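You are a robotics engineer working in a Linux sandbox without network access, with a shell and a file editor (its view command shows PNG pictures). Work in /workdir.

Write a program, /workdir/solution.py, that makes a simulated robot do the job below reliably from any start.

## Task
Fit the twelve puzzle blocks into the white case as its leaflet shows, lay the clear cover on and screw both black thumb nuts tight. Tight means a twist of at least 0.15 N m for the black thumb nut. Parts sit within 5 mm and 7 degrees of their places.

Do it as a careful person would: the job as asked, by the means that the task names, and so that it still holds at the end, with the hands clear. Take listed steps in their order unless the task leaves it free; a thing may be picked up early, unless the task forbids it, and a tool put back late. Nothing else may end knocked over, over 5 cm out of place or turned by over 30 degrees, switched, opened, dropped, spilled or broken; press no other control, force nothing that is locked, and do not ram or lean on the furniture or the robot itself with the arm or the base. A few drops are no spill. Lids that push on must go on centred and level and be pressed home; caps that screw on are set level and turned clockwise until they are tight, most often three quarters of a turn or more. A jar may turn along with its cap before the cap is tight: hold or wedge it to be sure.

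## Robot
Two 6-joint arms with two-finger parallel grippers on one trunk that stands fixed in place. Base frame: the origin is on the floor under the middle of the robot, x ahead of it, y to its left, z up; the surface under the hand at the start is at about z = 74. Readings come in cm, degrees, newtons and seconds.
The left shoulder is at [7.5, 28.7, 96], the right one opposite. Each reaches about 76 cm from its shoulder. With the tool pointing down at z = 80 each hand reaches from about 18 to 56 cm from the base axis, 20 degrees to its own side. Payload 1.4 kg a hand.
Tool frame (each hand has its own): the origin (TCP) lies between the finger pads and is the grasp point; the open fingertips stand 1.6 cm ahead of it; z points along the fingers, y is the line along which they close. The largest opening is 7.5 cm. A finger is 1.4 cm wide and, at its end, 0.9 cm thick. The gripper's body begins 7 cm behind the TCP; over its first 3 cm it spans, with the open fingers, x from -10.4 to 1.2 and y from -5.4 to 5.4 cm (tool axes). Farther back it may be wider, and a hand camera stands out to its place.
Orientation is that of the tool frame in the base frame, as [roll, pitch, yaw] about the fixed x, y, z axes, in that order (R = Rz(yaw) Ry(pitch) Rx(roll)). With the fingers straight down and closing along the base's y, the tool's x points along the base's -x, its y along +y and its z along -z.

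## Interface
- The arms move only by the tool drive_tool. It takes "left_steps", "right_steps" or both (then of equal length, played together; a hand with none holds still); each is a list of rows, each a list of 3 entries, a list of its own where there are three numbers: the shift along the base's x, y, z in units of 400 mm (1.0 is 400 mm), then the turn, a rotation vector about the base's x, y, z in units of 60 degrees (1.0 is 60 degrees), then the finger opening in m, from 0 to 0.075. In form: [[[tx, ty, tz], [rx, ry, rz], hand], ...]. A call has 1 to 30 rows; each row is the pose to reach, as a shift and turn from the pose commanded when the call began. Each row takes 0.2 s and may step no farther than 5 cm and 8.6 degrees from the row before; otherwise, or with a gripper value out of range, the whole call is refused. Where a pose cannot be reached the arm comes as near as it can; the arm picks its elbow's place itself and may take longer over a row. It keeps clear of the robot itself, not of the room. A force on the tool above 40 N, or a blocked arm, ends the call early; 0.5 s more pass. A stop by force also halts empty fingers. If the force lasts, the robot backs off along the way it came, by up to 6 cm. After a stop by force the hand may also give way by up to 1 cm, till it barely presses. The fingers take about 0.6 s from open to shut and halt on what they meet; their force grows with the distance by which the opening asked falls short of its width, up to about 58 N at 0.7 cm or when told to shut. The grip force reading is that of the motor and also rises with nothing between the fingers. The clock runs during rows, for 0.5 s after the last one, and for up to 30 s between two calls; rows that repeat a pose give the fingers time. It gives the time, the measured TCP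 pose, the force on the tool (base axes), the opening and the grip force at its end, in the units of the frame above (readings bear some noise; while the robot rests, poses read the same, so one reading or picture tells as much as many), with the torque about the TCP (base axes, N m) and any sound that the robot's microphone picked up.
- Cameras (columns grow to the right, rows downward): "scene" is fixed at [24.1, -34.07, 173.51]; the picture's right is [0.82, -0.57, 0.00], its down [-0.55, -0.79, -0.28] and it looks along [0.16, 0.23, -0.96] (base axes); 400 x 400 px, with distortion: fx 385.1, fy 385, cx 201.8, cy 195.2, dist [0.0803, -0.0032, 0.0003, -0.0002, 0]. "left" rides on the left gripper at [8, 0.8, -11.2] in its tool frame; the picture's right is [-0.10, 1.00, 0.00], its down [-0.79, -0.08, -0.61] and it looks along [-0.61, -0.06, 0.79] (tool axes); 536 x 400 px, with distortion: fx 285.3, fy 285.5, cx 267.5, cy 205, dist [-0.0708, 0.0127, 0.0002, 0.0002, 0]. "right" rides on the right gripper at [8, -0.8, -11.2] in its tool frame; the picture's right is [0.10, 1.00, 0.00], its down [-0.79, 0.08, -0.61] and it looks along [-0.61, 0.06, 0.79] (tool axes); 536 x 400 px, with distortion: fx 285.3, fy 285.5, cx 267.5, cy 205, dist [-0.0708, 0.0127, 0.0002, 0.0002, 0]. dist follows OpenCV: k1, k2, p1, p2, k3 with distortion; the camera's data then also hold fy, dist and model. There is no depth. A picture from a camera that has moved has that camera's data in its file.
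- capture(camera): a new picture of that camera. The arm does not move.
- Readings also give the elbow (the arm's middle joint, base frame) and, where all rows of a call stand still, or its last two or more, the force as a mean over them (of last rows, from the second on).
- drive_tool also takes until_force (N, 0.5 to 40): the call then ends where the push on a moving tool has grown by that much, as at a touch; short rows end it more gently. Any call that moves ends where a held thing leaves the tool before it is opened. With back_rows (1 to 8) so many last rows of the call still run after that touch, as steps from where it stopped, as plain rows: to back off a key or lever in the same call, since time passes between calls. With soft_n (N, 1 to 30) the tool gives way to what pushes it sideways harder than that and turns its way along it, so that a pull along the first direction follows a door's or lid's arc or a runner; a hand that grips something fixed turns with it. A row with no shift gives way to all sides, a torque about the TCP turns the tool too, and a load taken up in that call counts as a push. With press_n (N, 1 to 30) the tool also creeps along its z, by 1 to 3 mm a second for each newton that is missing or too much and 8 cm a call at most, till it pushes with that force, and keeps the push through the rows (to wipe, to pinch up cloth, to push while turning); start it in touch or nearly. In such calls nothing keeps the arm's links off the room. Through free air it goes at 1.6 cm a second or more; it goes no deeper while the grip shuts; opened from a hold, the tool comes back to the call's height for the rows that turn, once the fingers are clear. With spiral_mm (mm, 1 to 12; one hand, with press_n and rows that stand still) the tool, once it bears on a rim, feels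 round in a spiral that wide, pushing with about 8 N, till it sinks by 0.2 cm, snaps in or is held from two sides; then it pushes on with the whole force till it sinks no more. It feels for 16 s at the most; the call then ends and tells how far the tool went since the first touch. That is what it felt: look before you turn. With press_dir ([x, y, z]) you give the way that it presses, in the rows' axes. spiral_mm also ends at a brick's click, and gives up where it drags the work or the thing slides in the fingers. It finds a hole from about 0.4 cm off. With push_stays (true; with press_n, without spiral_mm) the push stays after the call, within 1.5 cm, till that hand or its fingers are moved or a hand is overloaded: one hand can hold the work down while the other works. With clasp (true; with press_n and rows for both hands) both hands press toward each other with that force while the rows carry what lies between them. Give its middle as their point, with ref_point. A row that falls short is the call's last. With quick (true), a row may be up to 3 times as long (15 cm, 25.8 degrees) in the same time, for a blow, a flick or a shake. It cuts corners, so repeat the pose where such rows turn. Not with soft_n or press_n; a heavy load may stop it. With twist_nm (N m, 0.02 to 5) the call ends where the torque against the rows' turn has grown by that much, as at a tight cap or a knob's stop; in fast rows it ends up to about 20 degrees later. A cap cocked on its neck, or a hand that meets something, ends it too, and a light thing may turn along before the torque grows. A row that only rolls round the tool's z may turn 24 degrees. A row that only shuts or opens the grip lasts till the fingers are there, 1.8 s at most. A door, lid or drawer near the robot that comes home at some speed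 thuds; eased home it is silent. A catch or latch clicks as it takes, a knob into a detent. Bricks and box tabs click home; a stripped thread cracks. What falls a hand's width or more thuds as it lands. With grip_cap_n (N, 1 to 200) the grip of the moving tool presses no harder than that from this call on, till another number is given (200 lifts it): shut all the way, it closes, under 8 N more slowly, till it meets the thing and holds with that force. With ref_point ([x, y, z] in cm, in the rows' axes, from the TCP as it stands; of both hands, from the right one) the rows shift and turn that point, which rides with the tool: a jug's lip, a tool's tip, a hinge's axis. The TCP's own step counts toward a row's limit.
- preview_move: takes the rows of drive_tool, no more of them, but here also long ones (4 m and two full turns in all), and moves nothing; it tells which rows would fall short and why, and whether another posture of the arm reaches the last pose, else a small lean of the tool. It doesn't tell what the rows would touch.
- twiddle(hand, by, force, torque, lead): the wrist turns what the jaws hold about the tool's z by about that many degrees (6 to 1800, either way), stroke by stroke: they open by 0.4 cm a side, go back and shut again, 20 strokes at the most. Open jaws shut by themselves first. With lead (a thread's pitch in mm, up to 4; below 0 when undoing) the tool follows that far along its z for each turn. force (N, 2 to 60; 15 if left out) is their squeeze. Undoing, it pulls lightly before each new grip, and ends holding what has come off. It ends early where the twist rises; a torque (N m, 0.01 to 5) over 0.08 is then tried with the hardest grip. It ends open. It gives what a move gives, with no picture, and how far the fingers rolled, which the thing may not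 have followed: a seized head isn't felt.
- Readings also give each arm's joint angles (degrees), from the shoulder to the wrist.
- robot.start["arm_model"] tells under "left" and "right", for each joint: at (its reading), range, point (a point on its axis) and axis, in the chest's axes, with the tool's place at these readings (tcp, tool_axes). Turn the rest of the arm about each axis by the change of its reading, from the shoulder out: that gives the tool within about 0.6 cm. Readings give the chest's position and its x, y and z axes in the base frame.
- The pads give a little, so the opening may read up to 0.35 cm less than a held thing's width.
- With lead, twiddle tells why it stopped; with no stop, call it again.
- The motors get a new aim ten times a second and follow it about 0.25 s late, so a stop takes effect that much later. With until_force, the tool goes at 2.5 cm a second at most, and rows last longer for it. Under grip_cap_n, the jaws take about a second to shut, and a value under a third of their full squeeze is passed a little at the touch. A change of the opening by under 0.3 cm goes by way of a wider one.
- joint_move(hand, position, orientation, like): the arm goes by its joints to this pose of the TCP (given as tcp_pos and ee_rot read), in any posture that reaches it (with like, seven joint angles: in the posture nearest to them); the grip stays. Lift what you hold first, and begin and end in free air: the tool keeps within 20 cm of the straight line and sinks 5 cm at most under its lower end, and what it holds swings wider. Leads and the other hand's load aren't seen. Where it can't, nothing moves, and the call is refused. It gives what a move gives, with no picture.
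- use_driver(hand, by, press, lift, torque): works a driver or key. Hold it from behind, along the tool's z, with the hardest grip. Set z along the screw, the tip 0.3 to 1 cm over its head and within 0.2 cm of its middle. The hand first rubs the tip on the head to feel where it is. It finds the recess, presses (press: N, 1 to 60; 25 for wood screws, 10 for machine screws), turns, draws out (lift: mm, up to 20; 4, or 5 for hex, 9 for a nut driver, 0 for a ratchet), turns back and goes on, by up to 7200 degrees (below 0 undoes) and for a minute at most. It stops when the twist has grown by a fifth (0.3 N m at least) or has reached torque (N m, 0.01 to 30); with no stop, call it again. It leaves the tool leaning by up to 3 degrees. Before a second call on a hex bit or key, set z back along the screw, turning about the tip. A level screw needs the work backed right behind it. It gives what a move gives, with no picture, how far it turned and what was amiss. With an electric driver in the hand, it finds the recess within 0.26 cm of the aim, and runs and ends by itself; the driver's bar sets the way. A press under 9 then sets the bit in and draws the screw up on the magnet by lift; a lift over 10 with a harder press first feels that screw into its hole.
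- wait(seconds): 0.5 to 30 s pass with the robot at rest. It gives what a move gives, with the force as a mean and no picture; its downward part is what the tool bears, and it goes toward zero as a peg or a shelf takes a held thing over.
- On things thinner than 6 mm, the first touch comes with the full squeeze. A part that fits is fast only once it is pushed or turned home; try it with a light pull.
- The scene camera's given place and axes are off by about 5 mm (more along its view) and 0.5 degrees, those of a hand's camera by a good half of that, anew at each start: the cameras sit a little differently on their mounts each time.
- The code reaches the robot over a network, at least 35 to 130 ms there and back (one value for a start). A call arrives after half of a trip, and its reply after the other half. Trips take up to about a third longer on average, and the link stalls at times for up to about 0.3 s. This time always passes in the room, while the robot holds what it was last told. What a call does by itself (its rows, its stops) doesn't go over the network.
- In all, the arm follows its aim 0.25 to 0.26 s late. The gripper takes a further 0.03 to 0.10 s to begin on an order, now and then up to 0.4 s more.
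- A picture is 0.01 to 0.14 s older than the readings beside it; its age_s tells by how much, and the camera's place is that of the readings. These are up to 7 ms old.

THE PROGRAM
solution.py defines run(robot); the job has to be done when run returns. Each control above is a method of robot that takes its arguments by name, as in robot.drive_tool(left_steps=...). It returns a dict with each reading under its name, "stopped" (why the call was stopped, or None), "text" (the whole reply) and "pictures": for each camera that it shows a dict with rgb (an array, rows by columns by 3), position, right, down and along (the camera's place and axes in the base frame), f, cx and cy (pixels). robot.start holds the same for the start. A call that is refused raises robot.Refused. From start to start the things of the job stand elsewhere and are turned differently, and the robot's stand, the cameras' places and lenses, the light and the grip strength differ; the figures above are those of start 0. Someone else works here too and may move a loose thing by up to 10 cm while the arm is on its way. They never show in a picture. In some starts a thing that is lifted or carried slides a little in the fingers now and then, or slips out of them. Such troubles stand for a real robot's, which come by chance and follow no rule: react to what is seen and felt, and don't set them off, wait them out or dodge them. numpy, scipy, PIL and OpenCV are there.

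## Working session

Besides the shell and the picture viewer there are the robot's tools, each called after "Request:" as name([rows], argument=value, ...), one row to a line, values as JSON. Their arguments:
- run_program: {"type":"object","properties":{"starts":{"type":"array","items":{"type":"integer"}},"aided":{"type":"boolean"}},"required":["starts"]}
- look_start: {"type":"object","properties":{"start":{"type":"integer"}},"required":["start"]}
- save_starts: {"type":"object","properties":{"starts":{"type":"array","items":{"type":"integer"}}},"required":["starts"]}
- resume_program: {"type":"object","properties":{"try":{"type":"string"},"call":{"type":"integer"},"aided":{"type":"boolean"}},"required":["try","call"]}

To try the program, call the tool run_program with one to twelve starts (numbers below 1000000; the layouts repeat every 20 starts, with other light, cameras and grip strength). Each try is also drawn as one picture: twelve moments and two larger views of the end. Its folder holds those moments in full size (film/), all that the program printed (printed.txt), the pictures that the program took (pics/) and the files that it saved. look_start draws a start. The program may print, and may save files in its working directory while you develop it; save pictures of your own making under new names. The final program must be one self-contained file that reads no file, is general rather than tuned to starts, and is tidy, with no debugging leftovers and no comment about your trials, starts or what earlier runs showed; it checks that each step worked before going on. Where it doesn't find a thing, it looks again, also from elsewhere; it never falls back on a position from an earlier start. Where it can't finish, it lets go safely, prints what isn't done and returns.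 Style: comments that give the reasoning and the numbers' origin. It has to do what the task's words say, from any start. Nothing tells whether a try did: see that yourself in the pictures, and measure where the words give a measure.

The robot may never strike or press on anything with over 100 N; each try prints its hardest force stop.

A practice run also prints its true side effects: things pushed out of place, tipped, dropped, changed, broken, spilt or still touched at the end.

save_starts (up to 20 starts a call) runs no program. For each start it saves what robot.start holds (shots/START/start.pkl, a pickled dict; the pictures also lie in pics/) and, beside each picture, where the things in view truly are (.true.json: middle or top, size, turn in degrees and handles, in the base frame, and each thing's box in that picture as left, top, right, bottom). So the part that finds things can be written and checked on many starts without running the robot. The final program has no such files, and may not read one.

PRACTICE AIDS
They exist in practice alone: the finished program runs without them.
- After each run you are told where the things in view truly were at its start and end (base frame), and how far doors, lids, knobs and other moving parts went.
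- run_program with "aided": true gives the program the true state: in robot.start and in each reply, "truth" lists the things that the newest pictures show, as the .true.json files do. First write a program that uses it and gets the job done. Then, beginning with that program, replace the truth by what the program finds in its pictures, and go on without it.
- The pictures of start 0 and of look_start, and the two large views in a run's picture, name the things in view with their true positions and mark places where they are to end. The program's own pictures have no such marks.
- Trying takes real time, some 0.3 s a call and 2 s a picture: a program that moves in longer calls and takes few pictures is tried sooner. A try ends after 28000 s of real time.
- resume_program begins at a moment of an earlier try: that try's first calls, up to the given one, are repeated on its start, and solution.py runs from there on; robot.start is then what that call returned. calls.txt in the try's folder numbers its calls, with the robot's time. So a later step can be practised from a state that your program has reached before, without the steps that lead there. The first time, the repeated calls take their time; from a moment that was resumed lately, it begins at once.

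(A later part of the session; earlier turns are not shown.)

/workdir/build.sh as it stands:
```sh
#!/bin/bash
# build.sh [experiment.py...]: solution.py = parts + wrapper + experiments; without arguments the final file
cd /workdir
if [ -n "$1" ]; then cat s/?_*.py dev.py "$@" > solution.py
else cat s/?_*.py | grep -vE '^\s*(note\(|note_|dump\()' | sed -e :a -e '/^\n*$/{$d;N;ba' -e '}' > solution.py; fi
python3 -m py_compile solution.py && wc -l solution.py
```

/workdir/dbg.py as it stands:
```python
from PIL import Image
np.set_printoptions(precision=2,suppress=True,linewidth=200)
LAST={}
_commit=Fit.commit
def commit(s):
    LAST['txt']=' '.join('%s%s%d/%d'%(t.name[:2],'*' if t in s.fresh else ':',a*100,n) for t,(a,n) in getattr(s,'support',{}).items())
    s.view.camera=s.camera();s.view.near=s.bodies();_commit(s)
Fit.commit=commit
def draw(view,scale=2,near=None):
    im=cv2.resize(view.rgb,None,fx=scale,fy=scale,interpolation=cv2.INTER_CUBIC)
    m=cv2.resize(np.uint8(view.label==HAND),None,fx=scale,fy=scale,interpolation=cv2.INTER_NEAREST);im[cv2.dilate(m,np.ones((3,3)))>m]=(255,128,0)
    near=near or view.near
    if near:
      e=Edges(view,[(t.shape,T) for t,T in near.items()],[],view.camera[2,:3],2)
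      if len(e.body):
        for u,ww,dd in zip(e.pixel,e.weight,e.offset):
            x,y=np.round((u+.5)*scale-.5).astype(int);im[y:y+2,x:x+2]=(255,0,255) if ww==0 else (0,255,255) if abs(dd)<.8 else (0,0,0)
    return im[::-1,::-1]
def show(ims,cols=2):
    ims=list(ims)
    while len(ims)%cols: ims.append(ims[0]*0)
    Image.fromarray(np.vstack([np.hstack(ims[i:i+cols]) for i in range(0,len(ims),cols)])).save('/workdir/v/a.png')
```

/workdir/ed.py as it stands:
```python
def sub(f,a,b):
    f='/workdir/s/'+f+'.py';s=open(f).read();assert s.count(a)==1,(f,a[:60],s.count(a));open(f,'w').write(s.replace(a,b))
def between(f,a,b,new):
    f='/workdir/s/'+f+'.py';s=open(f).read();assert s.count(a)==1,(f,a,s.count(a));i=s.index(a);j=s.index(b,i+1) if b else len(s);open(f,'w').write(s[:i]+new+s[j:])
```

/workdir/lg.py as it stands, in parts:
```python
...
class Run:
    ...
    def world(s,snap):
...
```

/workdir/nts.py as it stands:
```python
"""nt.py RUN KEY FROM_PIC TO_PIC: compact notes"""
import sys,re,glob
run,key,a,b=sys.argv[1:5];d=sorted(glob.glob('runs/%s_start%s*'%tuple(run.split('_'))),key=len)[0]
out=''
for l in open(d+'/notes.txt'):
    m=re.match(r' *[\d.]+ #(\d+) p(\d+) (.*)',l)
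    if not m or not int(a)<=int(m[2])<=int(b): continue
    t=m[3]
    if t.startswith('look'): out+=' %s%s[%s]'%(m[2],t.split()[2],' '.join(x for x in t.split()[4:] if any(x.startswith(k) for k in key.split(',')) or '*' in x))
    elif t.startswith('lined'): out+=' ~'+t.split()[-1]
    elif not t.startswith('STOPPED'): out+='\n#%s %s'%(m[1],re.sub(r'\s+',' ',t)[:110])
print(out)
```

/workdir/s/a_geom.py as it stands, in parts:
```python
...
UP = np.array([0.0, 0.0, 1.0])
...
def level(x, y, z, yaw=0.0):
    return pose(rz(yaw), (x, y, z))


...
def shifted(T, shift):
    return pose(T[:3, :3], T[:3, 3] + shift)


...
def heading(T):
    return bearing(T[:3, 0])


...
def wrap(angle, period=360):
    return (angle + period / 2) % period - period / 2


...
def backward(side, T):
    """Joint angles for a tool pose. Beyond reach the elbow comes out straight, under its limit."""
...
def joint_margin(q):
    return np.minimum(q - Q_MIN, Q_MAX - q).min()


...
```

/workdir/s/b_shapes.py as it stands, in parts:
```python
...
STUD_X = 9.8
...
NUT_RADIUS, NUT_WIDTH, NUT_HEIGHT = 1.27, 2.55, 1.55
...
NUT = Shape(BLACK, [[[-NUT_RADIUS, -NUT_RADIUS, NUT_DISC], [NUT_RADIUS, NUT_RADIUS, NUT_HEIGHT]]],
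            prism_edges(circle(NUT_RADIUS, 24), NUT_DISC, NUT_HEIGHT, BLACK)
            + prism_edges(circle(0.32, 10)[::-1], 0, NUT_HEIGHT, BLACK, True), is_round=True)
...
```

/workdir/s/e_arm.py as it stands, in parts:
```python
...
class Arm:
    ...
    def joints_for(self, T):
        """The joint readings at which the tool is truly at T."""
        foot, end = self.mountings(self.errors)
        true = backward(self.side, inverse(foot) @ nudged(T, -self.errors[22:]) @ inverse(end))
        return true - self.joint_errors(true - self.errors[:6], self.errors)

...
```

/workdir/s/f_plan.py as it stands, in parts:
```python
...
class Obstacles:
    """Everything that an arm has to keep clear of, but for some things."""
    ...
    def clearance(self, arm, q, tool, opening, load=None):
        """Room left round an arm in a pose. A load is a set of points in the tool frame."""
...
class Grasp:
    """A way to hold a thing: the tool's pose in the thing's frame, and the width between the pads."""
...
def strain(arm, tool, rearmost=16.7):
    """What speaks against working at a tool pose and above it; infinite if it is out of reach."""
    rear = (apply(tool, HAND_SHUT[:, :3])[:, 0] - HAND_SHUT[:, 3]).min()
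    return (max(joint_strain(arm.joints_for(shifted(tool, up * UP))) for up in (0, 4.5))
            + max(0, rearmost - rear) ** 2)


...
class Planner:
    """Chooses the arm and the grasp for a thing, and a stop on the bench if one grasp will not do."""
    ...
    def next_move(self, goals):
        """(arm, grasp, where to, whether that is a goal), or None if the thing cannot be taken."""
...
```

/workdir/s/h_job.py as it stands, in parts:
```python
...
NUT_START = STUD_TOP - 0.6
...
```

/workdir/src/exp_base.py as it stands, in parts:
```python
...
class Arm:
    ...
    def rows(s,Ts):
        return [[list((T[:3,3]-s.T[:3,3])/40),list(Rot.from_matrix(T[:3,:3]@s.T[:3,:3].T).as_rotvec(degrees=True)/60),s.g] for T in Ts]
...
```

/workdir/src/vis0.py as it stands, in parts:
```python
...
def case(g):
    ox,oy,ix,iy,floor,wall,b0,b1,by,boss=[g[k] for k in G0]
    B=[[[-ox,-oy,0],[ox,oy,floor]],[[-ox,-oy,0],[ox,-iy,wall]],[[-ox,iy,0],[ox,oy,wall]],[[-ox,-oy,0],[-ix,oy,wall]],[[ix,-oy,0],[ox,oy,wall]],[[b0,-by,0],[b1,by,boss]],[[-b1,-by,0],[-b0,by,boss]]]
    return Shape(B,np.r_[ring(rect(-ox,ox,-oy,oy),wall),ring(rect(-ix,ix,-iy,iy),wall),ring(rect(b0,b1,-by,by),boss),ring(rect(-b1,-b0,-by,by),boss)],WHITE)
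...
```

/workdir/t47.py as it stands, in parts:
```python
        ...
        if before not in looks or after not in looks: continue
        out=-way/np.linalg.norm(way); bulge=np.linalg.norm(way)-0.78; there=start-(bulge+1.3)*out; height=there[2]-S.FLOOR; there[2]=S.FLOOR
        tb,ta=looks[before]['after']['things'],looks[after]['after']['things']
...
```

```bash
cd /workdir && cp -r s s_bak14; sed -i 's/bulge=np.linalg.norm(way)-0.78/bulge=np.linalg.norm(way)-(0.78 if int(d[5:8])<36 else 0.72)/' t47.py; OMP_NUM_THREADS=1 python3 t47.py 36 | cut -c5-120; grep -H TROUBLE runs/036_*/notes.txt | cut -c10-130
```

```text
start136 36 P r turn   94 tilt 25 h 1.1  bulge 2.3 -> 0.4   off 2.4 -> 0.7 [1.61, 1.22, 0.13]
start136 69 X r turn   94 tilt 15 h 1.1  bulge 2.9 -> 2.6   off 3.4 -> 4.2 [1.65, 0.26]
start136 73 X l turn  -90 tilt 20 h 1.1  bulge 3.2 -> -0.6   off 4.4 -> 2.1 [8.06, 7.42, 3.45]
start136 97 Z l turn  -89 tilt 20 h 1.1  bulge 3.5 -> 0.9   off 5.1 -> 1.6 [3.1, 1.7, -0.82]
start141 57 Y r turn   88 tilt  4 h 1.1  bulge 2.2 -> 2.2   off 2.2 -> 2.2 [1.44, 0.54, 0.15]
start141 103 F l turn  -88 tilt  0 h 1.1  bulge 4.1 -> 1.2   off 4.2 -> 3.1 [2.71, 0.76, 0.14]
start141 107 F r turn   88 tilt  4 h 1.1  bulge 2.0 -> -0.5   off 2.9 -> 1.3 [4.54, 1.36, -0.19]
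start142 70 V r turn   95 tilt  3 h 1.1  bulge 1.8 -> -0.7   off 1.9 -> 0.9 [1.82, 0.18]
start142 89 L l turn  -90 tilt  1 h 1.1  bulge 2.5 -> 0.7   off 2.9 -> 0.8 [1.93, -0.27]
start145 44 V r turn   89 tilt  1 h 1.1  bulge 3.1 -> -0.0   off 3.4 -> 1.5 [1.69, 0.78, 0.78]
start147 26 I l turn -175 tilt  3 h 0.5  bulge 3.5 -> -0.1   off 3.7 -> 2.3 [4.18, 1.21, 0.63]
start147 30 I l turn  -85 tilt  3 h 0.5  bulge 2.0 -> 0.2   off 2.3 -> 0.5 [3.02, 0.11]
start149 25 I l turn -179 tilt  4 h 0.5  bulge 4.1 -> -0.3   off 4.1 -> 2.4 [2.98, 0.27]
start149 29 I l turn  -89 tilt  3 h 0.5  bulge 1.9 -> -0.0   off 2.2 -> 1.3 [0.66, -0.12]
start149 51 V l turn   91 tilt  3 h 1.1  bulge 3.5 -> -0.3   off 3.6 -> 4.7 [1.46, 0.53, 0.53]
start149 55 V l turn  -89 tilt  4 h 1.1  bulge 3.1 -> 1.2   off 4.6 -> 3.0 [1.46, 1.36, -0.5]
start149 60 V r turn  179 tilt  2 h 1.1  bulge 2.1 -> -0.3   off 2.8 -> 0.5 [0.72, 0.43, 0.34]
start149 75 Y r turn   89 tilt  2 h 1.1  bulge 2.6 -> -0.2   off 3.1 -> 2.0 [0.86, 0.76, 0.65]
start149 85 X l turn  -89 tilt  4 h 1.1  bulge 2.3 -> 2.3   off 2.4 -> 2.8 [1.97, -0.06]
start149 89 X r turn   89 tilt 10 h 1.1  bulge 2.3 -> 0.2   off 2.8 -> 1.3 [1.87, 0.14]
start149 106 L r turn   89 tilt  2 h 1.1  bulge 4.3 -> 0.1   off 5.1 -> 1.9 [1.91, -0.04]
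start149 135 T l turn -179 tilt  4 h 1.1  bulge 3.7 -> 0.9   off 3.8 -> 1.5 [2.89, 1.68, 0.38]
start149 147 U r turn  179 tilt  2 h 1.1  bulge 2.7 -> -0.4   off 2.9 -> 0.8 [0.9, -0.19]
start150 36 P l turn  -92 tilt  7 h 1.1  bulge 6.1 -> 1.2   off 6.2 -> 1.3 [1.27, 0.02]
start150 68 X l turn  -93 tilt 19 h 1.1  bulge 3.0 -> 1.5   off 3.0 -> 1.7 [1.07, 0.28]
start150 109 T l turn  178 tilt  7 h 1.1  bulge 3.4 -> 0.2   off 3.6 -> 0.7 [3.83, 0.37]
start152 91 L r turn   90 tilt  2 h 1.1  bulge 3.4 -> -0.3   off 4.0 -> 1.1 [2.13, 0.05]
start152 118 F l turn  -92 tilt  2 h 1.1  bulge 3.6 -> 2.2   off 3.8 -> 3.0 [1.9, 0.31]
start152 122 F r turn   90 tilt  2 h 1.1  bulge 2.3 -> -0.4   off 2.9 -> 1.9 [4.2, -0.08]
start153 70 X l turn  -90 tilt  2 h 1.1  bulge 3.0 -> 1.5   off 3.3 -> 1.8 [2.27, 0.38]
start153 89 L l turn  -90 tilt  2 h 1.1  bulge 4.4 -> 0.8   off 4.7 -> 3.4 [2.47, 0.29]
start153 93 L r turn   94 tilt  3 h 1.1  bulge 2.5 -> 0.2   off 3.2 -> 0.9 [0.12]
start153 97 X l turn  -90 tilt 12 h 1.1  bulge 2.5 -> 0.6   off 3.4 -> 1.9 [1.92, 1.4, -0.09]
start153 148 F l turn  -90 tilt  2 h 1.1  bulge 1.8 -> 1.4   off 2.0 -> 1.9 [2.82, 0.13]
start154 118 Z l turn  -92 tilt  1 h 1.1  bulge 2.3 -> -0.2   off 3.4 -> 2.0 [6.05, 0.17]
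start156 27 I l turn  180 tilt  3 h 0.5  bulge 3.8 -> -0.3   off 3.9 -> 2.6 [4.44, 1.69, 0.6]
start156 31 I l turn  -90 tilt  3 h 0.5  bulge 2.0 -> 0.2   off 2.4 -> 1.0 [1.59, 0.28]
start156 98 Z r turn   93 tilt  3 h 1.1  bulge 2.1 -> 1.8   off 2.4 -> 4.4 [0.74, -0.74]
start156 101 Z r turn  -87 tilt  2 h 1.1  bulge 3.8 -> -0.9   off 4.6 -> 1.2 [2.97, 2.18, 1.67]
start156 112 F l turn  -91 tilt  3 h 1.1  bulge 2.1 -> 1.9   off 2.2 -> 2.1 [2.15, 0.01]
start156 116 F r turn   93 tilt 15 h 1.1  bulge 1.5 -> -0.3   off 1.7 -> 0.5 [0.83, 0.84, -0.36]
start156 128 T l turn  179 tilt  3 h 1.1  bulge 2.7 -> 1.1   off 2.8 -> 1.2 [3.38, 0.45, 0.45]
start157 113 T l turn -178 tilt  2 h 1.1  bulge 2.4 -> 1.9   off 2.7 -> 2.2 [2.28, 0.28]
start157 117 T l turn  -88 tilt  2 h 1.1  bulge 1.8 -> 1.7   off 2.0 -> 2.0 [2.31, 0.64, 0.54]
start157 130 U l turn   93 tilt 23 h 1.1  bulge 2.7 -> -0.1   off 3.1 -> 0.6 [1.6, 0.42, 0.21]
 27 after mean 0.6 sd 1.0 off 3.3 -> 2.0
 4 after mean 0.8 sd 1.1 off 2.8 -> 2.0
7 5 after mean 0.4 sd 0.7 off 3.6 -> 1.3
0 9 after mean 0.3 sd 0.8 off 3.3 -> 1.6
start136/notes.txt: 557.7 #277 p110 TROUBLE the T is not where it was
start136/notes.txt:1147.9 #575 p202 TROUBLE the second nut is out of reach
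start136/notes.txt:1176.2 #583 p206 TROUBLE the second nut is out of reach
start141/notes.txt:1102.9 #556 p198 TROUBLE the first nut or the case was lost from sight
start145/notes.txt: 267.0 #132 p54 TROUBLE the X is not where it was
start145/notes.txt: 593.0 #289 p117 TROUBLE the right arm was stopped (stopped in row 11 (right hand): the held thing lef
start147/notes.txt: 336.5 #169 p68 TROUBLE the L is not where it was
start150/notes.txt: 560.9 #274 p111 TROUBLE the U is not where it was
start152/notes.txt: 392.2 #182 p74 TROUBLE the right hand could not be lined up
start154/notes.txt: 524.6 #258 p109 TROUBLE the F did not go in
```

```bash
cd /workdir && python3 nts.py 036_136 se,fi 196 216; echo; echo ----; python3 nts.py 036_152 L,V,Y,X 64 80; echo; echo ----; python3 nts.py 036_154 F,Z 98 124; echo; echo ---; python3 nts.py 036_141 fi,ca 192 204; sed -n '/^class Planner/,$p' s/f_plan.py
```

```text
 196r[fi:100/40]
#535 stroke 9 height 2.16 turned 159 False low 0.4 lift 2.2 M [-0.08 -0.13 -0.02] F [-2.1 -1.5 8.5] 197r[fi:100/40]
#542 stroke 10 height 1.66 turned 159 False low 0.1 lift 2.3 M [-0.04 -0.02 0.03] F [-1.2 -3.3 8.7] 198r[fi:97/39]
#549 stroke 11 height 1.33 turned 159 False low -0.4 lift 2.0 M [-0.25 0.14 0.04] F [ 1.5 -2.5 8.7] 199r[fi:100/40]
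#556 stroke 12 height 0.80 turned 159 False low 0.7 lift 2.5 M [-0.35 0.15 0.01] F [1.8 0.4 9.6] 200r[fi:100/40]
#563 stroke 13 height 0.31 turned 120 True low 0.1 lift 2.5 M [-0.03 0.13 -0.08] F [-1.1 -0.3 0.8] 201r[fi:97/40]
#570 stroke 14 height -0.08 turned 4 True low 1.3 lift 3.4 M [ 0.09 -0.06 -0.01] F [0.7 0. 0.2] 202r[fi:100/39]
#575 TROUBLE the second nut is out of reach 203r[fi:100/31] 204l[se:100/20] 205l[se:100/20] 206l[se:100/20]
#583 stances [(18, 1385), (18, 1385), (19, 1418), (19, 1418), (16, 1428), (16, 1428), (3, 1457), (3, 1457)]
#583 fallen second nut [71.53 29.2 74.09] lean 3 [-0.06 0.01] 1460.0 1482.0
#583 TROUBLE the second nut is out of reach 207l[se:100/20] 208l[se:100/20] 209l[se:100/20] 210l[se:100/20]
#590 stances [(24, 1374), (24, 1374), (26, 1379), (26, 1379), (4, 1474), (4, 1474), (4, 1475), (4, 1475)]
#590 fallen second nut [71.43 29.34 74.12] lean 5 [-0.08 0. ] 1478.0 1516.0
#590 MOVE second nut left w 2.5 yaw 135 tilt 52 [57.44 29.74] 211l[se:91/23] 212l[se:100/17] ~3.42 213l[se:100/18] ~1.39
#597 down [ 0.27 -0.15 -0.25]
#598 gripped 2.46 214l[] 215l[] 216l[se:100/28]
#607 MOVE second nut left w 2.5 yaw 105 tilt 0 None

----
 64l[V:100/25 Y:100/14 X:100/36]
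#158 PLACED X True [-0.67 -0.37 -0. 0.3 0.63 0.26]
#158 MOVE L right w 1.5 yaw 180 tilt 0 None 65r[L:83/65] 66r[V:100/32 L:89/48] ~3.20 67r[L:94/50] ~0.23
#166 down [0.16 0.12 0.18]
#167 gripped 1.37 68r[L:100/34] 69r[V:97/48 L:100/34] 70r[V:100/48 L:100/34] ~2.23 71r[V:100/51 L:95/42] ~1.41 72r[V:96/60 L:100/33] ~1.14 73r[V:100/43 L:78/33] ~2.57 74r[V:100/47 L:100/33] ~2.36
#182 TROUBLE the right hand could not be lined up 75r[V:100/46 Y:100/13 L:100/34] 76r[L:100/34] 77r[V:100/11 L:100/43] 78r[V:100/25 Y:100/23 X:100/20 L:100/43] 79r[L:100/34] 80r[V:100/40 Y:100/35 X:100/46 L:100/48]
#197 stances [(2, 4520), (87, 4843), (94, 5191), (86, 5219), (82, 5511), (20, 6193), (4, 6759), (2, 6824)]
#197 fallen L [ 44.67 -11.17 74. ] lean 0 [0. 0.] 6773.0 7173.0
#197 MOVE L right w 1.5 yaw 90 tilt 0 None

----
 98r[Z:100/37 F:100/42] ~0.62 99r[Z:100/37 F:100/48]
#238 in hand F lowest 4.8 [-0.01 0.43 17.58 0.26 0.03 -0.12] F [0.5 0.9 6.9] 100r[Z:100/38 F:100/48]
#240 in hand F lowest 4.8 [ 0.01 0.67 17.75 0.06 0.38 0.35] F [0.6 0.3 6.5] 101r[Z:100/38 F:100/43]
#242 in hand F lowest 4.8 [-0.38 1.6 17.83 0.28 0.51 -0.07] F [-1. -0.9 6.2] 102r[Z:94/37 F:92/39] 103r[Z:94/37 F:100/44] 104r[Z:100/37 F:100/44] ~1.20 105r[Z:100/37 F:100/43] ~0.50 106r[Z:100/38 F:100/48]
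#252 in hand F lowest 4.7 [-1.45 0.3 17.67 0.29 0.39 0.08] F [-0.8 -0.6 4.5] 107r[Z:100/38 F:100/48]
#254 in hand F lowest 4.7 [-1.38 0.77 17.72 0. 0.45 0.27] F [0.7 0.4 6.1] 108r[Z:100/39 F:100/44]
#256 in hand F lowest 4.7 [-1.32 1.31 17.7 0.12 0.63 0.25] F [-0.5 0.4 5.2] 109r[Z:97/36 F:100/44]
#258 TROUBLE the F did not go in 110r[Z:94/37 F:100/44] 111r[Z:98/56 F:100/58] 112r[Z:100/55 F:100/56] 113r[Z:100/36 F:100/34] 114r[Z:100/16 F:100/36] 115r[Z:98/51 F:100/35]
#272 stances [(104, 4436), (178, 4442), (74, 4659), (178, 4688), (8, 6013), (3, 6424), (0, 6454), (0, 6456)]
#272 fallen F [ 38.22 -11.22 74. ] lean 0 [0. 0.] 6420.0 7104.0
#272 POKE left [ 5.6 -4.67 1.64] [-0. 0.94 -0. ] 116l[Z:98/59 F:100/11] 117l[Z:98/65 F:100/13] ~1.22 118l[Z:98/65 F:100/13] ~0.95
#281 short 6.05
#282 short 0.17 119l[Z:100/61]
#285 MOVE F right w 3.1 yaw 180 tilt 0 None 120r[Z:100/22 F:100/51] 121r[F:100/64] ~2.69 122r[F:100/64] ~0.90
#293 down [-0.04 -0.13 -0.43]
#294 gripped 3.00 123r[F:100/51] 124r[Z:96/60 F:96/50]

---
 192r[ca:95/166]
#533 stroke 13 height 0.67 turned 120 True low 0.1 lift 1.4 M [-0.06 0.14 -0.12] F [ 0.6 0.2 -0.1] 193r[ca:97/170]
#540 stroke 14 height 0.29 turned 3 True low 0.8 lift 1.9 M [ 0.11 -0.22 -0.09] F [0.2 0.2 0.1] 194r[ca:93/174]
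#545 MOVE first nut left w 2.5 yaw 0 tilt 0 None 195l[fi:100/26] 196l[fi:100/39] ~1.08
#551 down [ 0.72 -0.45 -0.89]
#552 gripped 2.39 197l[fi:96/26] 198l[ca:34/161 fi:96/25]
#556 TROUBLE the first nut or the case was lost from sight 199l[ca:48/162 fi:96/25] 200l[ca:69/86 fi:100/25] 201l[ca:74/93 fi:100/33] 202l[ca:84/83 fi:100/17] 203l[ca:94/152 fi:100/16] 204l[ca:71/70 fi:100/17]
#570 stances [(22, 2530), (22, 2530), (14, 2613), (14, 2613), (1, 2712), (1, 2712), (0, 2724), (0, 2724)]
#570 fallen first nut [30.6 9.01 74. ] lean 0 [0. 0.] 2658.0 2788.0
#570 MOVE first nut left w 2.5 yaw 15 tilt 0 None
class Planner:
    """Chooses the arm and the grasp for a thing, and a stop on the bench if one grasp will not do."""

    def __init__(self, world, thing, failed=(), without=()):
        self.world, self.thing, self.failed = world, thing, failed
        self.obstacles = {arm: Obstacles(world, arm, [thing, *without]) for arm in world.arms}
        grasps = righting_grasps(thing.shape, thing.pose) if thing.toppled else grasps_for(thing.shape)
        self.holds = list(itertools.product(world.arms, grasps))

    @staticmethod
    def guess(arm, grasp, T):
        return grasp.cost / 2 + least_strain(arm, T @ grasp.tool)

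    def on_bench(self, arm, grasp, T):
        """Cost of taking or leaving the thing at a pose."""
        tool = T @ grasp.tool
        room = self.obstacles[arm].clearance(arm, backward(arm.side, tool), tool, grasp.opening)
        if room < 0.2:
            return np.inf
        return (grasp.cost / 2 + strain(arm, tool) + (max(0, 0.7 - room) / 0.4) ** 2
                + self.distrust(arm, grasp))

    def distrust(self, arm, grasp):
        """Holds like those that led to trouble are tried last."""
        return sum(0.7 + 0.7 * (other.tilt == grasp.tilt) + (other is grasp)
                   for thing, hand, other in self.failed
                   if thing is self.thing and hand is arm and other.yaw == grasp.yaw)

    def in_case(self, arm, grasp, T):
        """Cost of leaving the thing at a pose. The less it has to drop, the better."""
        tool = T @ grasp.tool
        height = self.obstacles[arm].lowest(arm, tool, grasp.release)
        if height > 1.25:
            return np.inf
        # A leaning hand sees the case at a flat angle.
        return grasp.cost / 2 + strain(arm, tool) + 1.5 * height ** 2 + (max(grasp.tilt, 0) / 18) ** 2

    def few_best(self, poses, cost):
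        """(cost, arm, grasp) of the ten best holds that differ in arm, heading or tilt."""
        groups = {}
        for (arm, grasp), T in itertools.product(self.holds, poses):
            groups.setdefault((arm, grasp.yaw, grasp.tilt), []).append((arm, grasp, T))
        best = []
        for group in sorted(groups.values(), key=lambda group: group[0][1].tilt ** 2):
            found, option = cheapest(group, self.guess, cost, best[9][0] if len(best) > 9 else np.inf)
            if option:
                best = sorted(best + [(found, *option[:2])], key=lambda entry: entry[0])[:10]
        return best

    def room_at(self, T):
        """Room round the thing if it lay at a pose."""
        return self.obstacles[self.world.arms[0]].room(apply(T, footprint(self.thing.shape) + 0.6 * UP))

    def stops(self):
        """Free poses on the front part of the bench."""
        spots = grid(np.arange(-28, -6, 3), np.arange(-28, 29, 3.5), [0]).reshape(-1, 3)
        poses = [level(*spot, yaw) for spot in apply(self.world.bench, spots) for yaw in range(0, 360, 30)]
        return [T for T in poses if self.room_at(T) > 1]

    def next_move(self, goals):
        """(arm, grasp, where to, whether that is a goal), or None if the thing cannot be taken."""
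        here = self.thing.local
        least, move = cheapest(
            [(*hold, goal) for hold in self.holds for goal in goals],
            lambda arm, grasp, T: self.guess(arm, grasp, here) + self.guess(arm, grasp, T),
            lambda arm, grasp, T: self.on_bench(arm, grasp, here) + self.in_case(arm, grasp, T))
        if least < 3.5:
            return *move, True
        first, second = self.few_best([here], self.on_bench), self.few_best(goals, self.in_case)

        def via(T, cost):
            legs = [cheapest(holds, lambda known, arm, grasp: known + self.guess(arm, grasp, T),
                             lambda known, arm, grasp: known + cost(arm, grasp, T))
                    for holds in (first, second)]
            # The first leg needs no precision, so it counts for less. Where no second leg is to
            # be had, a stop near the case is still a step forward.
            return (2 + 0.5 * legs[0][0] + min(legs[1][0], 50 + distance(T, goals[0]))
                    + distance(T, here) / 100), legs[0][1]

        _, stop = cheapest([(T,) for T in self.stops()], lambda T: via(T, self.guess)[0],
                           lambda T: via(T, self.on_bench)[0] - 0.3, least)
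        if stop:
            return *via(stop[0], self.on_bench)[1][1:], stop[0], False
        return move and (*move, True)

    def any_hold(self, T):
        """(arm, grasp) to take the thing with if it lay at a pose, or None."""
        return cheapest(self.holds, lambda *hold: self.guess(*hold, T),
                        lambda *hold: self.on_bench(*hold, T))[1]

    def any_drag(self):
        """(arm, tool pose, shift) to draw a block along with the shut fingertips, or None.

        They bear on the far edge of a cell: any nearer, and the bench's friction would tip it over.
        """
        block, here = self.thing.shape, self.thing.local
        if not isinstance(block, Block) or self.thing.in_case:
            return None
        cells, options = apply(here, np.c_[block.cells, np.full(5, BLOCK_HEIGHT - 0.7)]), []
        for arm, turn, tilt, length, cell in itertools.product(
                self.world.arms, (0, 15, -15, 30, -30, 60, -60, 90, -90), (12, 32, 40, 44, 48, 52),
                (3.5, 7), cells):
            yaw = bearing(cell - SHOULDERS[arm.side]) + turn
            R, ahead = tool_at(0, 0, 0, yaw, tilt)[:3, :3], rz(yaw)[:, 0]
            options.append((arm, pose(R, cell + 1.1 * ahead - R @ [0.57, 0, TIP]), -length * ahead))

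        def guess(arm, tool, way):
            off_centre = (tool[:3, 3] - cells.mean(0)) @ tool[:3, 1]
            return (least_strain(arm, tool) + off_centre ** 2 / 2 + ((180 - lean(tool)) / 35) ** 2
                    + 5 / np.linalg.norm(way))

        def cost(arm, tool, way):
            end = shifted(here, way)
            for share in 1, 0.5, 0:
                T = shifted(tool, share * way)
                if (self.obstacles[arm].clearance(arm, backward(arm.side, T), T, 0) < 0.15
                        or share and self.room_at(shifted(here, share * way)) < 0.2):
                    return np.inf
            if end[0, 3] < self.world.bench[0, 3] - 30:
                return np.inf
            # Where no one drag is enough, the one that brings it nearest is a step forward.
            hold = self.any_hold(end)
            return (guess(arm, tool, way) + strain(arm, tool) / 2 + strain(arm, shifted(tool, way)) / 2
                    + (min(self.on_bench(*hold, end), 10) / 2 if hold else
                       np.linalg.norm(end[:3, 3] - SHOULDERS[arm.side])))

        return cheapest(options, guess, cost)[1]

    def resting_place(self, arm, shun=None):
        """A free pose on the bench for the thing as an arm is holding it, away from another thing."""
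        thing, origin = self.thing, level(0, 0, TABLE)
        # A hand that lies low finds more places if it stays above the height of the other blocks.
        holds = [inverse(origin) @ leaving(thing, origin, room) for room in (0.1, BLOCK_HEIGHT + 0.4)]

        def guess(tool):
            return (least_strain(arm, tool) + distance(tool, arm.pose) / 20
                    + angle_between(tool, arm.pose) / 120 + lean(tool @ thing.local) / 5)

        def cost(tool):
            room = min(self.obstacles[arm].clearance(arm, backward(arm.side, T), T, arm.opening + 0.8)
                       for T in (tool, drawn_back(tool), shifted(tool, 3.8 * UP)))
            if room < -0.1:
                return np.inf
            return guess(tool) + strain(arm, drawn_back(tool)) + 3 * max(0, 0.5 - room) ** 0.5

        _, best = cheapest([(T @ hold,) for T in self.stops() for hold in holds
                            if not shun or distance(T, shun.local) > 22], guess, cost)
        if best is None:
            raise Trouble('there is no place to put down the %s' % thing.name)
        return best[0] @ thing.local

    def strokes(self):
        """The arm, the grasp and the falling headings, 8 degrees apart, for turning a nut."""
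        options = []
        for arm, tilt in itertools.product(self.world.arms, (0, 8, 16)):
            grasp = Grasp(NUT, np.zeros(2), NUT_WIDTH, 0, tilt, 0.8, 0)
            middle = self.thing.local[:3, 3]
            yaws = bearing(middle - SHOULDERS[arm.side]) + np.arange(96, -97, -8)
            costs = np.array([self.on_bench(arm, grasp, level(*middle, yaw)) for yaw in yaws])
            for n, first in itertools.product((21, 16, 11, 8), range(len(yaws))):
                if first + n <= len(yaws):
                    options.append((costs[first:first + n].max() + 42 / n + tilt / 10,
                                    arm, grasp, yaws[first:first + n]))
        cost, *best = min(options, key=lambda option: option[0])
        if cost == np.inf:
            raise Trouble('the %s cannot be turned where it is' % self.thing.name)
        return best
```

```bash
cd /workdir && cat lg.py | head -40; sed -n '/^class Grasp/,/^def cheapest/p' s/f_plan.py
```

```text
"""Offline access to a run's log."""
import sys,pickle,glob,json,os
from PIL import Image
for f in sorted(glob.glob('/workdir/s/?_*.py')): exec(compile(open(f).read(),f,'exec'))
exec(open('/workdir/dbg.py').read())
class Run:
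    def __init__(s,name):
        s.dir=sorted(glob.glob('/workdir/runs/%s_start%s*'%tuple(name.split('_'))),key=len)[0];s.log=pickle.load(open(s.dir+'/log.pkl','rb'))
        s.calls=[e for e in s.log if e['kind']=='call'];s.looks=[e for e in s.log if e['kind']=='look']
        s.files=[f for f in sorted(glob.glob(s.dir+'/pics/*.png'),key=lambda f:int(os.path.basename(f).split('_')[0])) if not os.path.basename(f).startswith('000')]
        s.caps=[e for e in s.calls if e['name']=='capture']
    def picture(s,n):
        p=dict(list(s.caps[n-1]['o']['pictures'].values())[0]);p['rgb']=np.array(Image.open(s.files[n-1]).convert('RGB'));return p
    def world(s,snap):
        arms=[]
        for d in snap['arms']:
            a=Arm.__new__(Arm);a.__dict__.update({k:(v.copy() if hasattr(v,'copy') else v) for k,v in d.items()});arms.append(a)
        w=World(arms);w.leaflet=snap['leaflet'];w.bench=snap.get('bench')
        if snap['P'] is not None: w.P=snap['P'].astype(float)
        for n,d in snap['things'].items():
            w.things[n].__dict__.update(d);w.things[n].holder={None:None,'left':arms[0],'right':arms[1]}[d['holder']]
        return w
    def look(s,n,which='before',k=-1):
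        e=[e for e in s.looks if e['n']==n][k];w=s.world(e[which]);a=w.arms[e['side']=='right']
        a.opening=e['opening'];v=View(s.picture(n),a);v.hide_hand();v.n=n;return w,v,e
    def overlay(s,n,scale=2):
        w,v,e=s.look(n,'after');f=Fit(w,v);v.camera=f.camera();v.near=f.bodies();im=np.ascontiguousarray(draw(v,scale))
        cv2.putText(im,str(n),(4,16),0,.55,(255,255,0),2);return im
    def crop(s,n,scale=2,half=(130,110)):
        w,v,e=s.look(n,'after');im=s.overlay(n,scale);u=(v.size-v.project(apply(inverse(v.arm.mount),np.array([0,0,2.5]))))*scale
        h=np.array(half)*scale;im=np.pad(im,((500,500),(500,500),(0,0)));x,y=(u+500).astype(int);im=np.ascontiguousarray(im[y-int(h[1]):y+int(h[1]),x-int(h[0]):x+int(h[0])])
        cv2.putText(im,str(n),(4,16),0,.55,(255,255,0),2);return im
class Grasp:
    """A way to hold a thing: the tool's pose in the thing's frame, and the width between the pads."""

    def __init__(self, shape, middle, width, yaw, tilt, depth, cost):
        R = rz(yaw) @ ry(-tilt) @ DOWN
        # The pads are to meet the thing round that middle, with their lowest corner at that depth.
        corner = R @ [0.57 * np.sign(tilt), 0, TIP]
        sideways = (R @ [-0.15, 0, TIP - 0.3])[:2]
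        self.tool = pose(R, [*(middle - sideways), shape.high[2] - depth - corner[2]])
        self.width, self.yaw, self.tilt, self.depth = width, yaw, tilt, depth
        self.cost = cost + (tilt / 25) ** 2
        self.opening, self.release = min(width + 1.4, 7.5), width + 0.5

    def holds(self, opening):
        """The pads give, so the opening reads up to 0.35 cm under the width."""
        return self.width - 0.6 < opening < self.width + 0.3

    def clears(self, block):
        return all(block.distances(apply(self.tool, (HAND_SHUT + w * HAND_GROWTH)[:, :3])).min() > 0.12
                   for w in (self.width + 0.3, self.opening))


TILTS = (0, 12, -12, -24, 22, 32, 42, 52)       # leaning the fingers outward adds 20 cm of reach


def bite(tilt):
    """How deep the fingers go down a block: little, as they cannot follow it into a full case."""
    return np.clip(0.7 + (abs(tilt) - 12) / 60, 0.7, 1.2)


def block_grasps(block):
    """Grasps across every straight run of cells."""
    for yaw in 0, 90, 180, 270:
        turn = rz(yaw)[:2, :2]
        cells = np.round(block.cells @ turn, 2)         # x along the pads, y from pad to pad
        runs = set()
        for x, y in cells:
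            line = set(cells[cells[:, 0] == x, 1])
            low = high = y
            while round(low - CELL, 2) in line:
                low = round(low - CELL, 2)
            while round(high + CELL, 2) in line:
                high = round(high + CELL, 2)
            runs.add((x, low, high))
        for x, low, high in sorted(runs):
            width = high - low + CELL - 0.1
            for shift, tilt in itertools.product((0, -0.3, 0.3), TILTS if width < 7 else ()):
                off_centre = abs(x + shift - cells[:, 0].mean())
                yield Grasp(block, turn @ [x + shift, (low + high) / 2], width, yaw, tilt, bite(tilt),
                            0.25 * off_centre ** 2 + abs(shift) + 0.3 * (width > 6))


@functools.cache
def grasps_for(shape):
    if isinstance(shape, Block):
        return [grasp for grasp in block_grasps(shape) if grasp.clears(shape)]
    if shape is NUT:
        return [Grasp(NUT, np.zeros(2), NUT_WIDTH, yaw, tilt, 0.9, 0)
                for yaw in range(0, 360, 15) for tilt in TILTS]
    return [Grasp(COVER, np.zeros(2), 4.4 if yaw % 180 else 1.4, yaw, tilt, 1.4, 0)
            for yaw in (0, 90, 180, 270) for tilt in TILTS]


def righting_grasps(block, T):
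    """Grasps by which the hand can swing a toppled block a quarter turn toward upright."""
    if lean(T) > 125:
        # Overturned, it is taken from its underside, with the hand leaning well over.
        grasps = [copy.copy(grasp) for grasp in grasps_for(block) if not -20 < grasp.tilt < 40]
        for grasp in grasps:
            grasp.tool = pose(np.diag([1, 1, -1]), BLOCK_HEIGHT * UP) @ grasp.tool @ np.diag([1, -1, 1, 1])
        return grasps
    # On a side, it is taken across its thickness, down to the middle of a highest cell.
    along = unit(np.cross(T[2, :3], UP))
    standing = np.c_[along, -UP, np.cross(UP, along)]
    cells = np.c_[block.cells, np.full(5, BLOCK_HEIGHT / 2)]
    heights, grasps = cells @ standing[:, 2], []
    for cell, yaw, tilt in itertools.product(cells[heights > heights.max() - 0.4], (0, 180), TILTS):
        off_centre = abs((cell - cells.mean(0)) @ along)
        grasp = Grasp(block, np.zeros(2), BLOCK_HEIGHT, yaw, tilt, 1.1, off_centre / 4)
        grasp.tool = pose(standing, cell - 0.9 * standing[:, 2]) @ grasp.tool
        grasps.append(grasp)
    return grasps


def joint_strain(q):
    """What speaks against a posture. A nearly straight elbow has no reach left to correct with."""
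    if joint_margin(q) < 3 or q[2] < 29:
        return np.inf
    return (max(0, 20 - joint_margin(q)) / 12) ** 2 + (max(0, 43 - q[2]) / 6) ** 2


def strain(arm, tool, rearmost=16.7):
    """What speaks against working at a tool pose and above it; infinite if it is out of reach."""
    rear = (apply(tool, HAND_SHUT[:, :3])[:, 0] - HAND_SHUT[:, 3]).min()
    return (max(joint_strain(arm.joints_for(shifted(tool, up * UP))) for up in (0, 4.5))
            + max(0, rearmost - rear) ** 2)


def least_strain(arm, tool):
    """A quick guess at the strain that errs on the low side."""
    return joint_strain(arm.joints_for(tool))


def cheapest(options, guess, cost, limit=np.inf):
```

```bash
cd /workdir && cat > t49.py <<'E'
from lg import *
np.set_printoptions(precision=2,suppress=True,linewidth=200)
r=Run('036_136')
for n in 202,206,210:
    w=r.world([e for e in r.looks if e['n']==n][-1]['after']);nut=w.things['second nut'];arm=w.arms[0]
    print(n,nut.local[:3,3],'leaflet',w.leaflet[:3,3],heading(w.leaflet),'bench',w.bench[:3,3],heading(w.bench))
    ob=Obstacles(w,arm,[nut]);rows=[]
    for yaw in range(-60,61,5):
        for tilt in (32,37,42,47,52,57,60):
            for depth in (0.9,):
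                g=Grasp(NUT,np.zeros(2),NUT_WIDTH,yaw,tilt,depth,0);tool=level(*nut.local[:3,3],0)@g.tool
                room=ob.clearance(arm,backward('left',tool),tool,g.opening);q=arm.joints_for(shifted(tool,4.5*UP));q0=arm.joints_for(tool)
                rows.append((yaw,tilt,room,q0[2],q[2],min(joint_margin(q),joint_margin(q0)),strain(arm,tool)))
    R=np.array(rows);k=(R[:,2]>-0.3)&(R[:,3]>22)
    print(R[k][np.argsort(-np.minimum(R[k][:,2]*20-4,R[k][:,3]-29))[:9]])
E
OMP_NUM_THREADS=1 python3 t49.py; python3 - <<'E'
import cv2,glob,os,numpy as np
ims=[]
fs=sorted(glob.glob('/workdir/runs/036_start136/pics/*.png'),key=lambda f:int(os.path.basename(f).split('_')[0]))
fs=[f for f in fs if not os.path.basename(f).startswith('000')]
for p in 205,211,213,214: ims.append(cv2.resize(cv2.imread(fs[p-1])[::-1,::-1],None,fx=.7,fy=.7,interpolation=cv2.INTER_AREA))
cv2.imwrite('/workdir/v/a.png',np.hstack(ims))
E
```

```text
202 [71.67 29.28 74.  ] leaflet [64.44  3.04 74.  ] 0.0 bench [64.44  5.24 74.  ] 0.0
[[-40.    52.     0.46  35.94  34.68  14.68   2.12]
 [-35.    52.     0.46  44.47  43.71  23.71   0.  ]
 [-30.    52.     0.08  50.31  49.79  29.79   0.  ]
 [-25.    52.    -0.26  54.6   54.24  34.24   0.  ]]
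206 [71.68 29.28 74.  ] leaflet [64.44  3.04 74.  ] 0.0 bench [64.44  5.24 74.  ] 0.0
[[-40.    52.     0.46  36.14  34.87  14.87   2.02]
 [-35.    52.     0.46  44.62  43.86  23.86   0.  ]
 [-30.    52.     0.07  50.45  49.93  29.93   0.  ]
 [-25.    52.    -0.26  54.74  54.36  34.36   0.  ]]
210 [71.63 29.26 74.  ] leaflet [64.44  3.04 74.  ] 0.0 bench [64.44  5.24 74.  ] 0.0
[[-40.    52.     0.46  36.16  34.88  14.88   2.02]
 [-35.    52.     0.46  44.64  43.87  23.87   0.  ]
 [-30.    52.     0.08  50.47  49.94  29.94   0.  ]
 [-25.    52.    -0.28  54.76  54.38  34.38   0.  ]]
```

View /workdir/v/a.png

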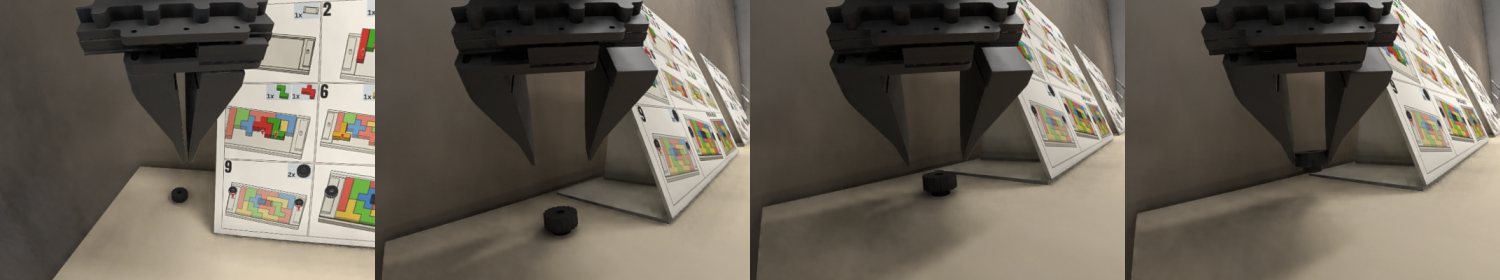

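```bash
cd /workdir && cat > t50.py <<'E'
from lg import *
import time
r=Run('036_136')
for n,name in (202,'second nut'),(206,'second nut'),(216,'second nut'),(170,'first nut'):
    w=r.world([e for e in r.looks if e['n']==n][-1]['after']);nut=w.things[name]
    if nut.holder: continue
    t=time.process_time()
    m=Planner(w,nut).next_move([w.case.local@level(STUD_X,0,NUT_START,y) for y in range(0,360,30)])
    print(n,'%.1fs'%(time.process_time()-t),m and (m[0].side,round(wrap(m[1].yaw+heading(nut.local))),m[1].tilt,m[3]))
E
OMP_NUM_THREADS=1 python3 t50.py; python3 - <<'E'
from ed import sub
sub('f_plan','''        return [Grasp(NUT, np.zeros(2), NUT_WIDTH, yaw, tilt, 0.9, 0)
                for yaw in range(0, 360, 15) for tilt in TILTS]
''','''        # Far out, beside the leaflet, only some 10 degrees of headings are both free and in reach.
        return [Grasp(NUT, np.zeros(2), NUT_WIDTH, yaw, tilt, 0.9, 0)
                for tilt in TILTS for yaw in range(0, 360, 5 if tilt > 40 else 15)]
''')
sub('g_job','''reach 1.7 mm farther than their front.
        way = way - 0.17 *''','''reach 1.5 mm farther than their front.
        way = way - 0.15 *''')
E
OMP_NUM_THREADS=1 python3 t50.py; grep -n "other.yaw\|grasp.yaw" s/*.py
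```

```text
202 11.5s None
206 13.1s None
216 4.5s ('left', -105, 0, True)
170 3.8s ('left', -90, 0, True)
202 17.7s ('left', -35, 52, False)
206 17.5s ('left', -35, 52, False)
216 6.1s ('left', -105, 0, True)
170 5.5s ('left', -90, 0, True)
s/f_plan.py:288:                   if thing is self.thing and hand is arm and other.yaw == grasp.yaw)
s/f_plan.py:303:            groups.setdefault((arm, grasp.yaw, grasp.tilt), []).append((arm, grasp, T))
s/g_job.py:224:            note('MOVE', thing.name, arm.side, 'w %.1f yaw %d tilt %d' % (grasp.width, grasp.yaw, grasp.tilt), None if final else target[:2, 3])
s/g_job.py:260:                        note('MOVE', thing.name, arm.side, 'w %.1f yaw %d tilt %d' % (grasp.width, grasp.yaw, grasp.tilt), 'aside')
```

```bash
cd /workdir && cp -r s s_bak15 && ./build.sh && awk 'length>110' solution.py; grep -nE "note|dump|DEV|open\(" solution.py; cp solution.py final_037.py; diff final_033.py solution.py
```

```text
2412 solution.py
1596a1597
>         # Far out, beside the leaflet, only some 10 degrees of headings are both free and in reach.
1598c1599
<                 for yaw in range(0, 360, 15) for tilt in TILTS]
---
>                 for tilt in TILTS for yaw in range(0, 360, 5 if tilt > 40 else 15)]
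2119c2120,2121
<             return guess(arm, angles) + strain(arm, first) if room > 0.1 else np.inf
---
>             cramped = 10 * max(0, 0.3 - room) if room > 0.1 else np.inf
>             return guess(arm, angles) + strain(arm, first) + cramped
2125c2127,2130
<         arm, hold = best[0], holds[best[1]]
---
>         arm, (turn, tilt) = best
>         hold = holds[turn, tilt]
>         # Going by where pushed blocks end up, the fingers' sides reach 1.5 mm farther than their front.
>         way = way - 0.15 * (turn != 180) * unit(way) * [1, 1, 0]
2131c2136,2138
<         # Friction leaves the hand a millimetre or two short.
---
>         # Friction leaves the hand short, so it aims farther. That is undone before it rises, or a
>         # finger that has caught on a neighbour would spring on.
>         lead = arm.lead
2137a2145
>         arm.lead = lead
2250a2259
>                 self.pokes.clear()      # a block that is still askew may be what is in the way
2277c2286
<                 # The fingertips begin 8 mm off the block; they are about 1 cm through.
---
>                 # The fingertips begin 7 mm off the block; their front is 6 mm from their middle.
2279c2288
<                                               -(bulge + 0.78) * out):
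---
>                                               -(bulge + 0.72) * out):
```

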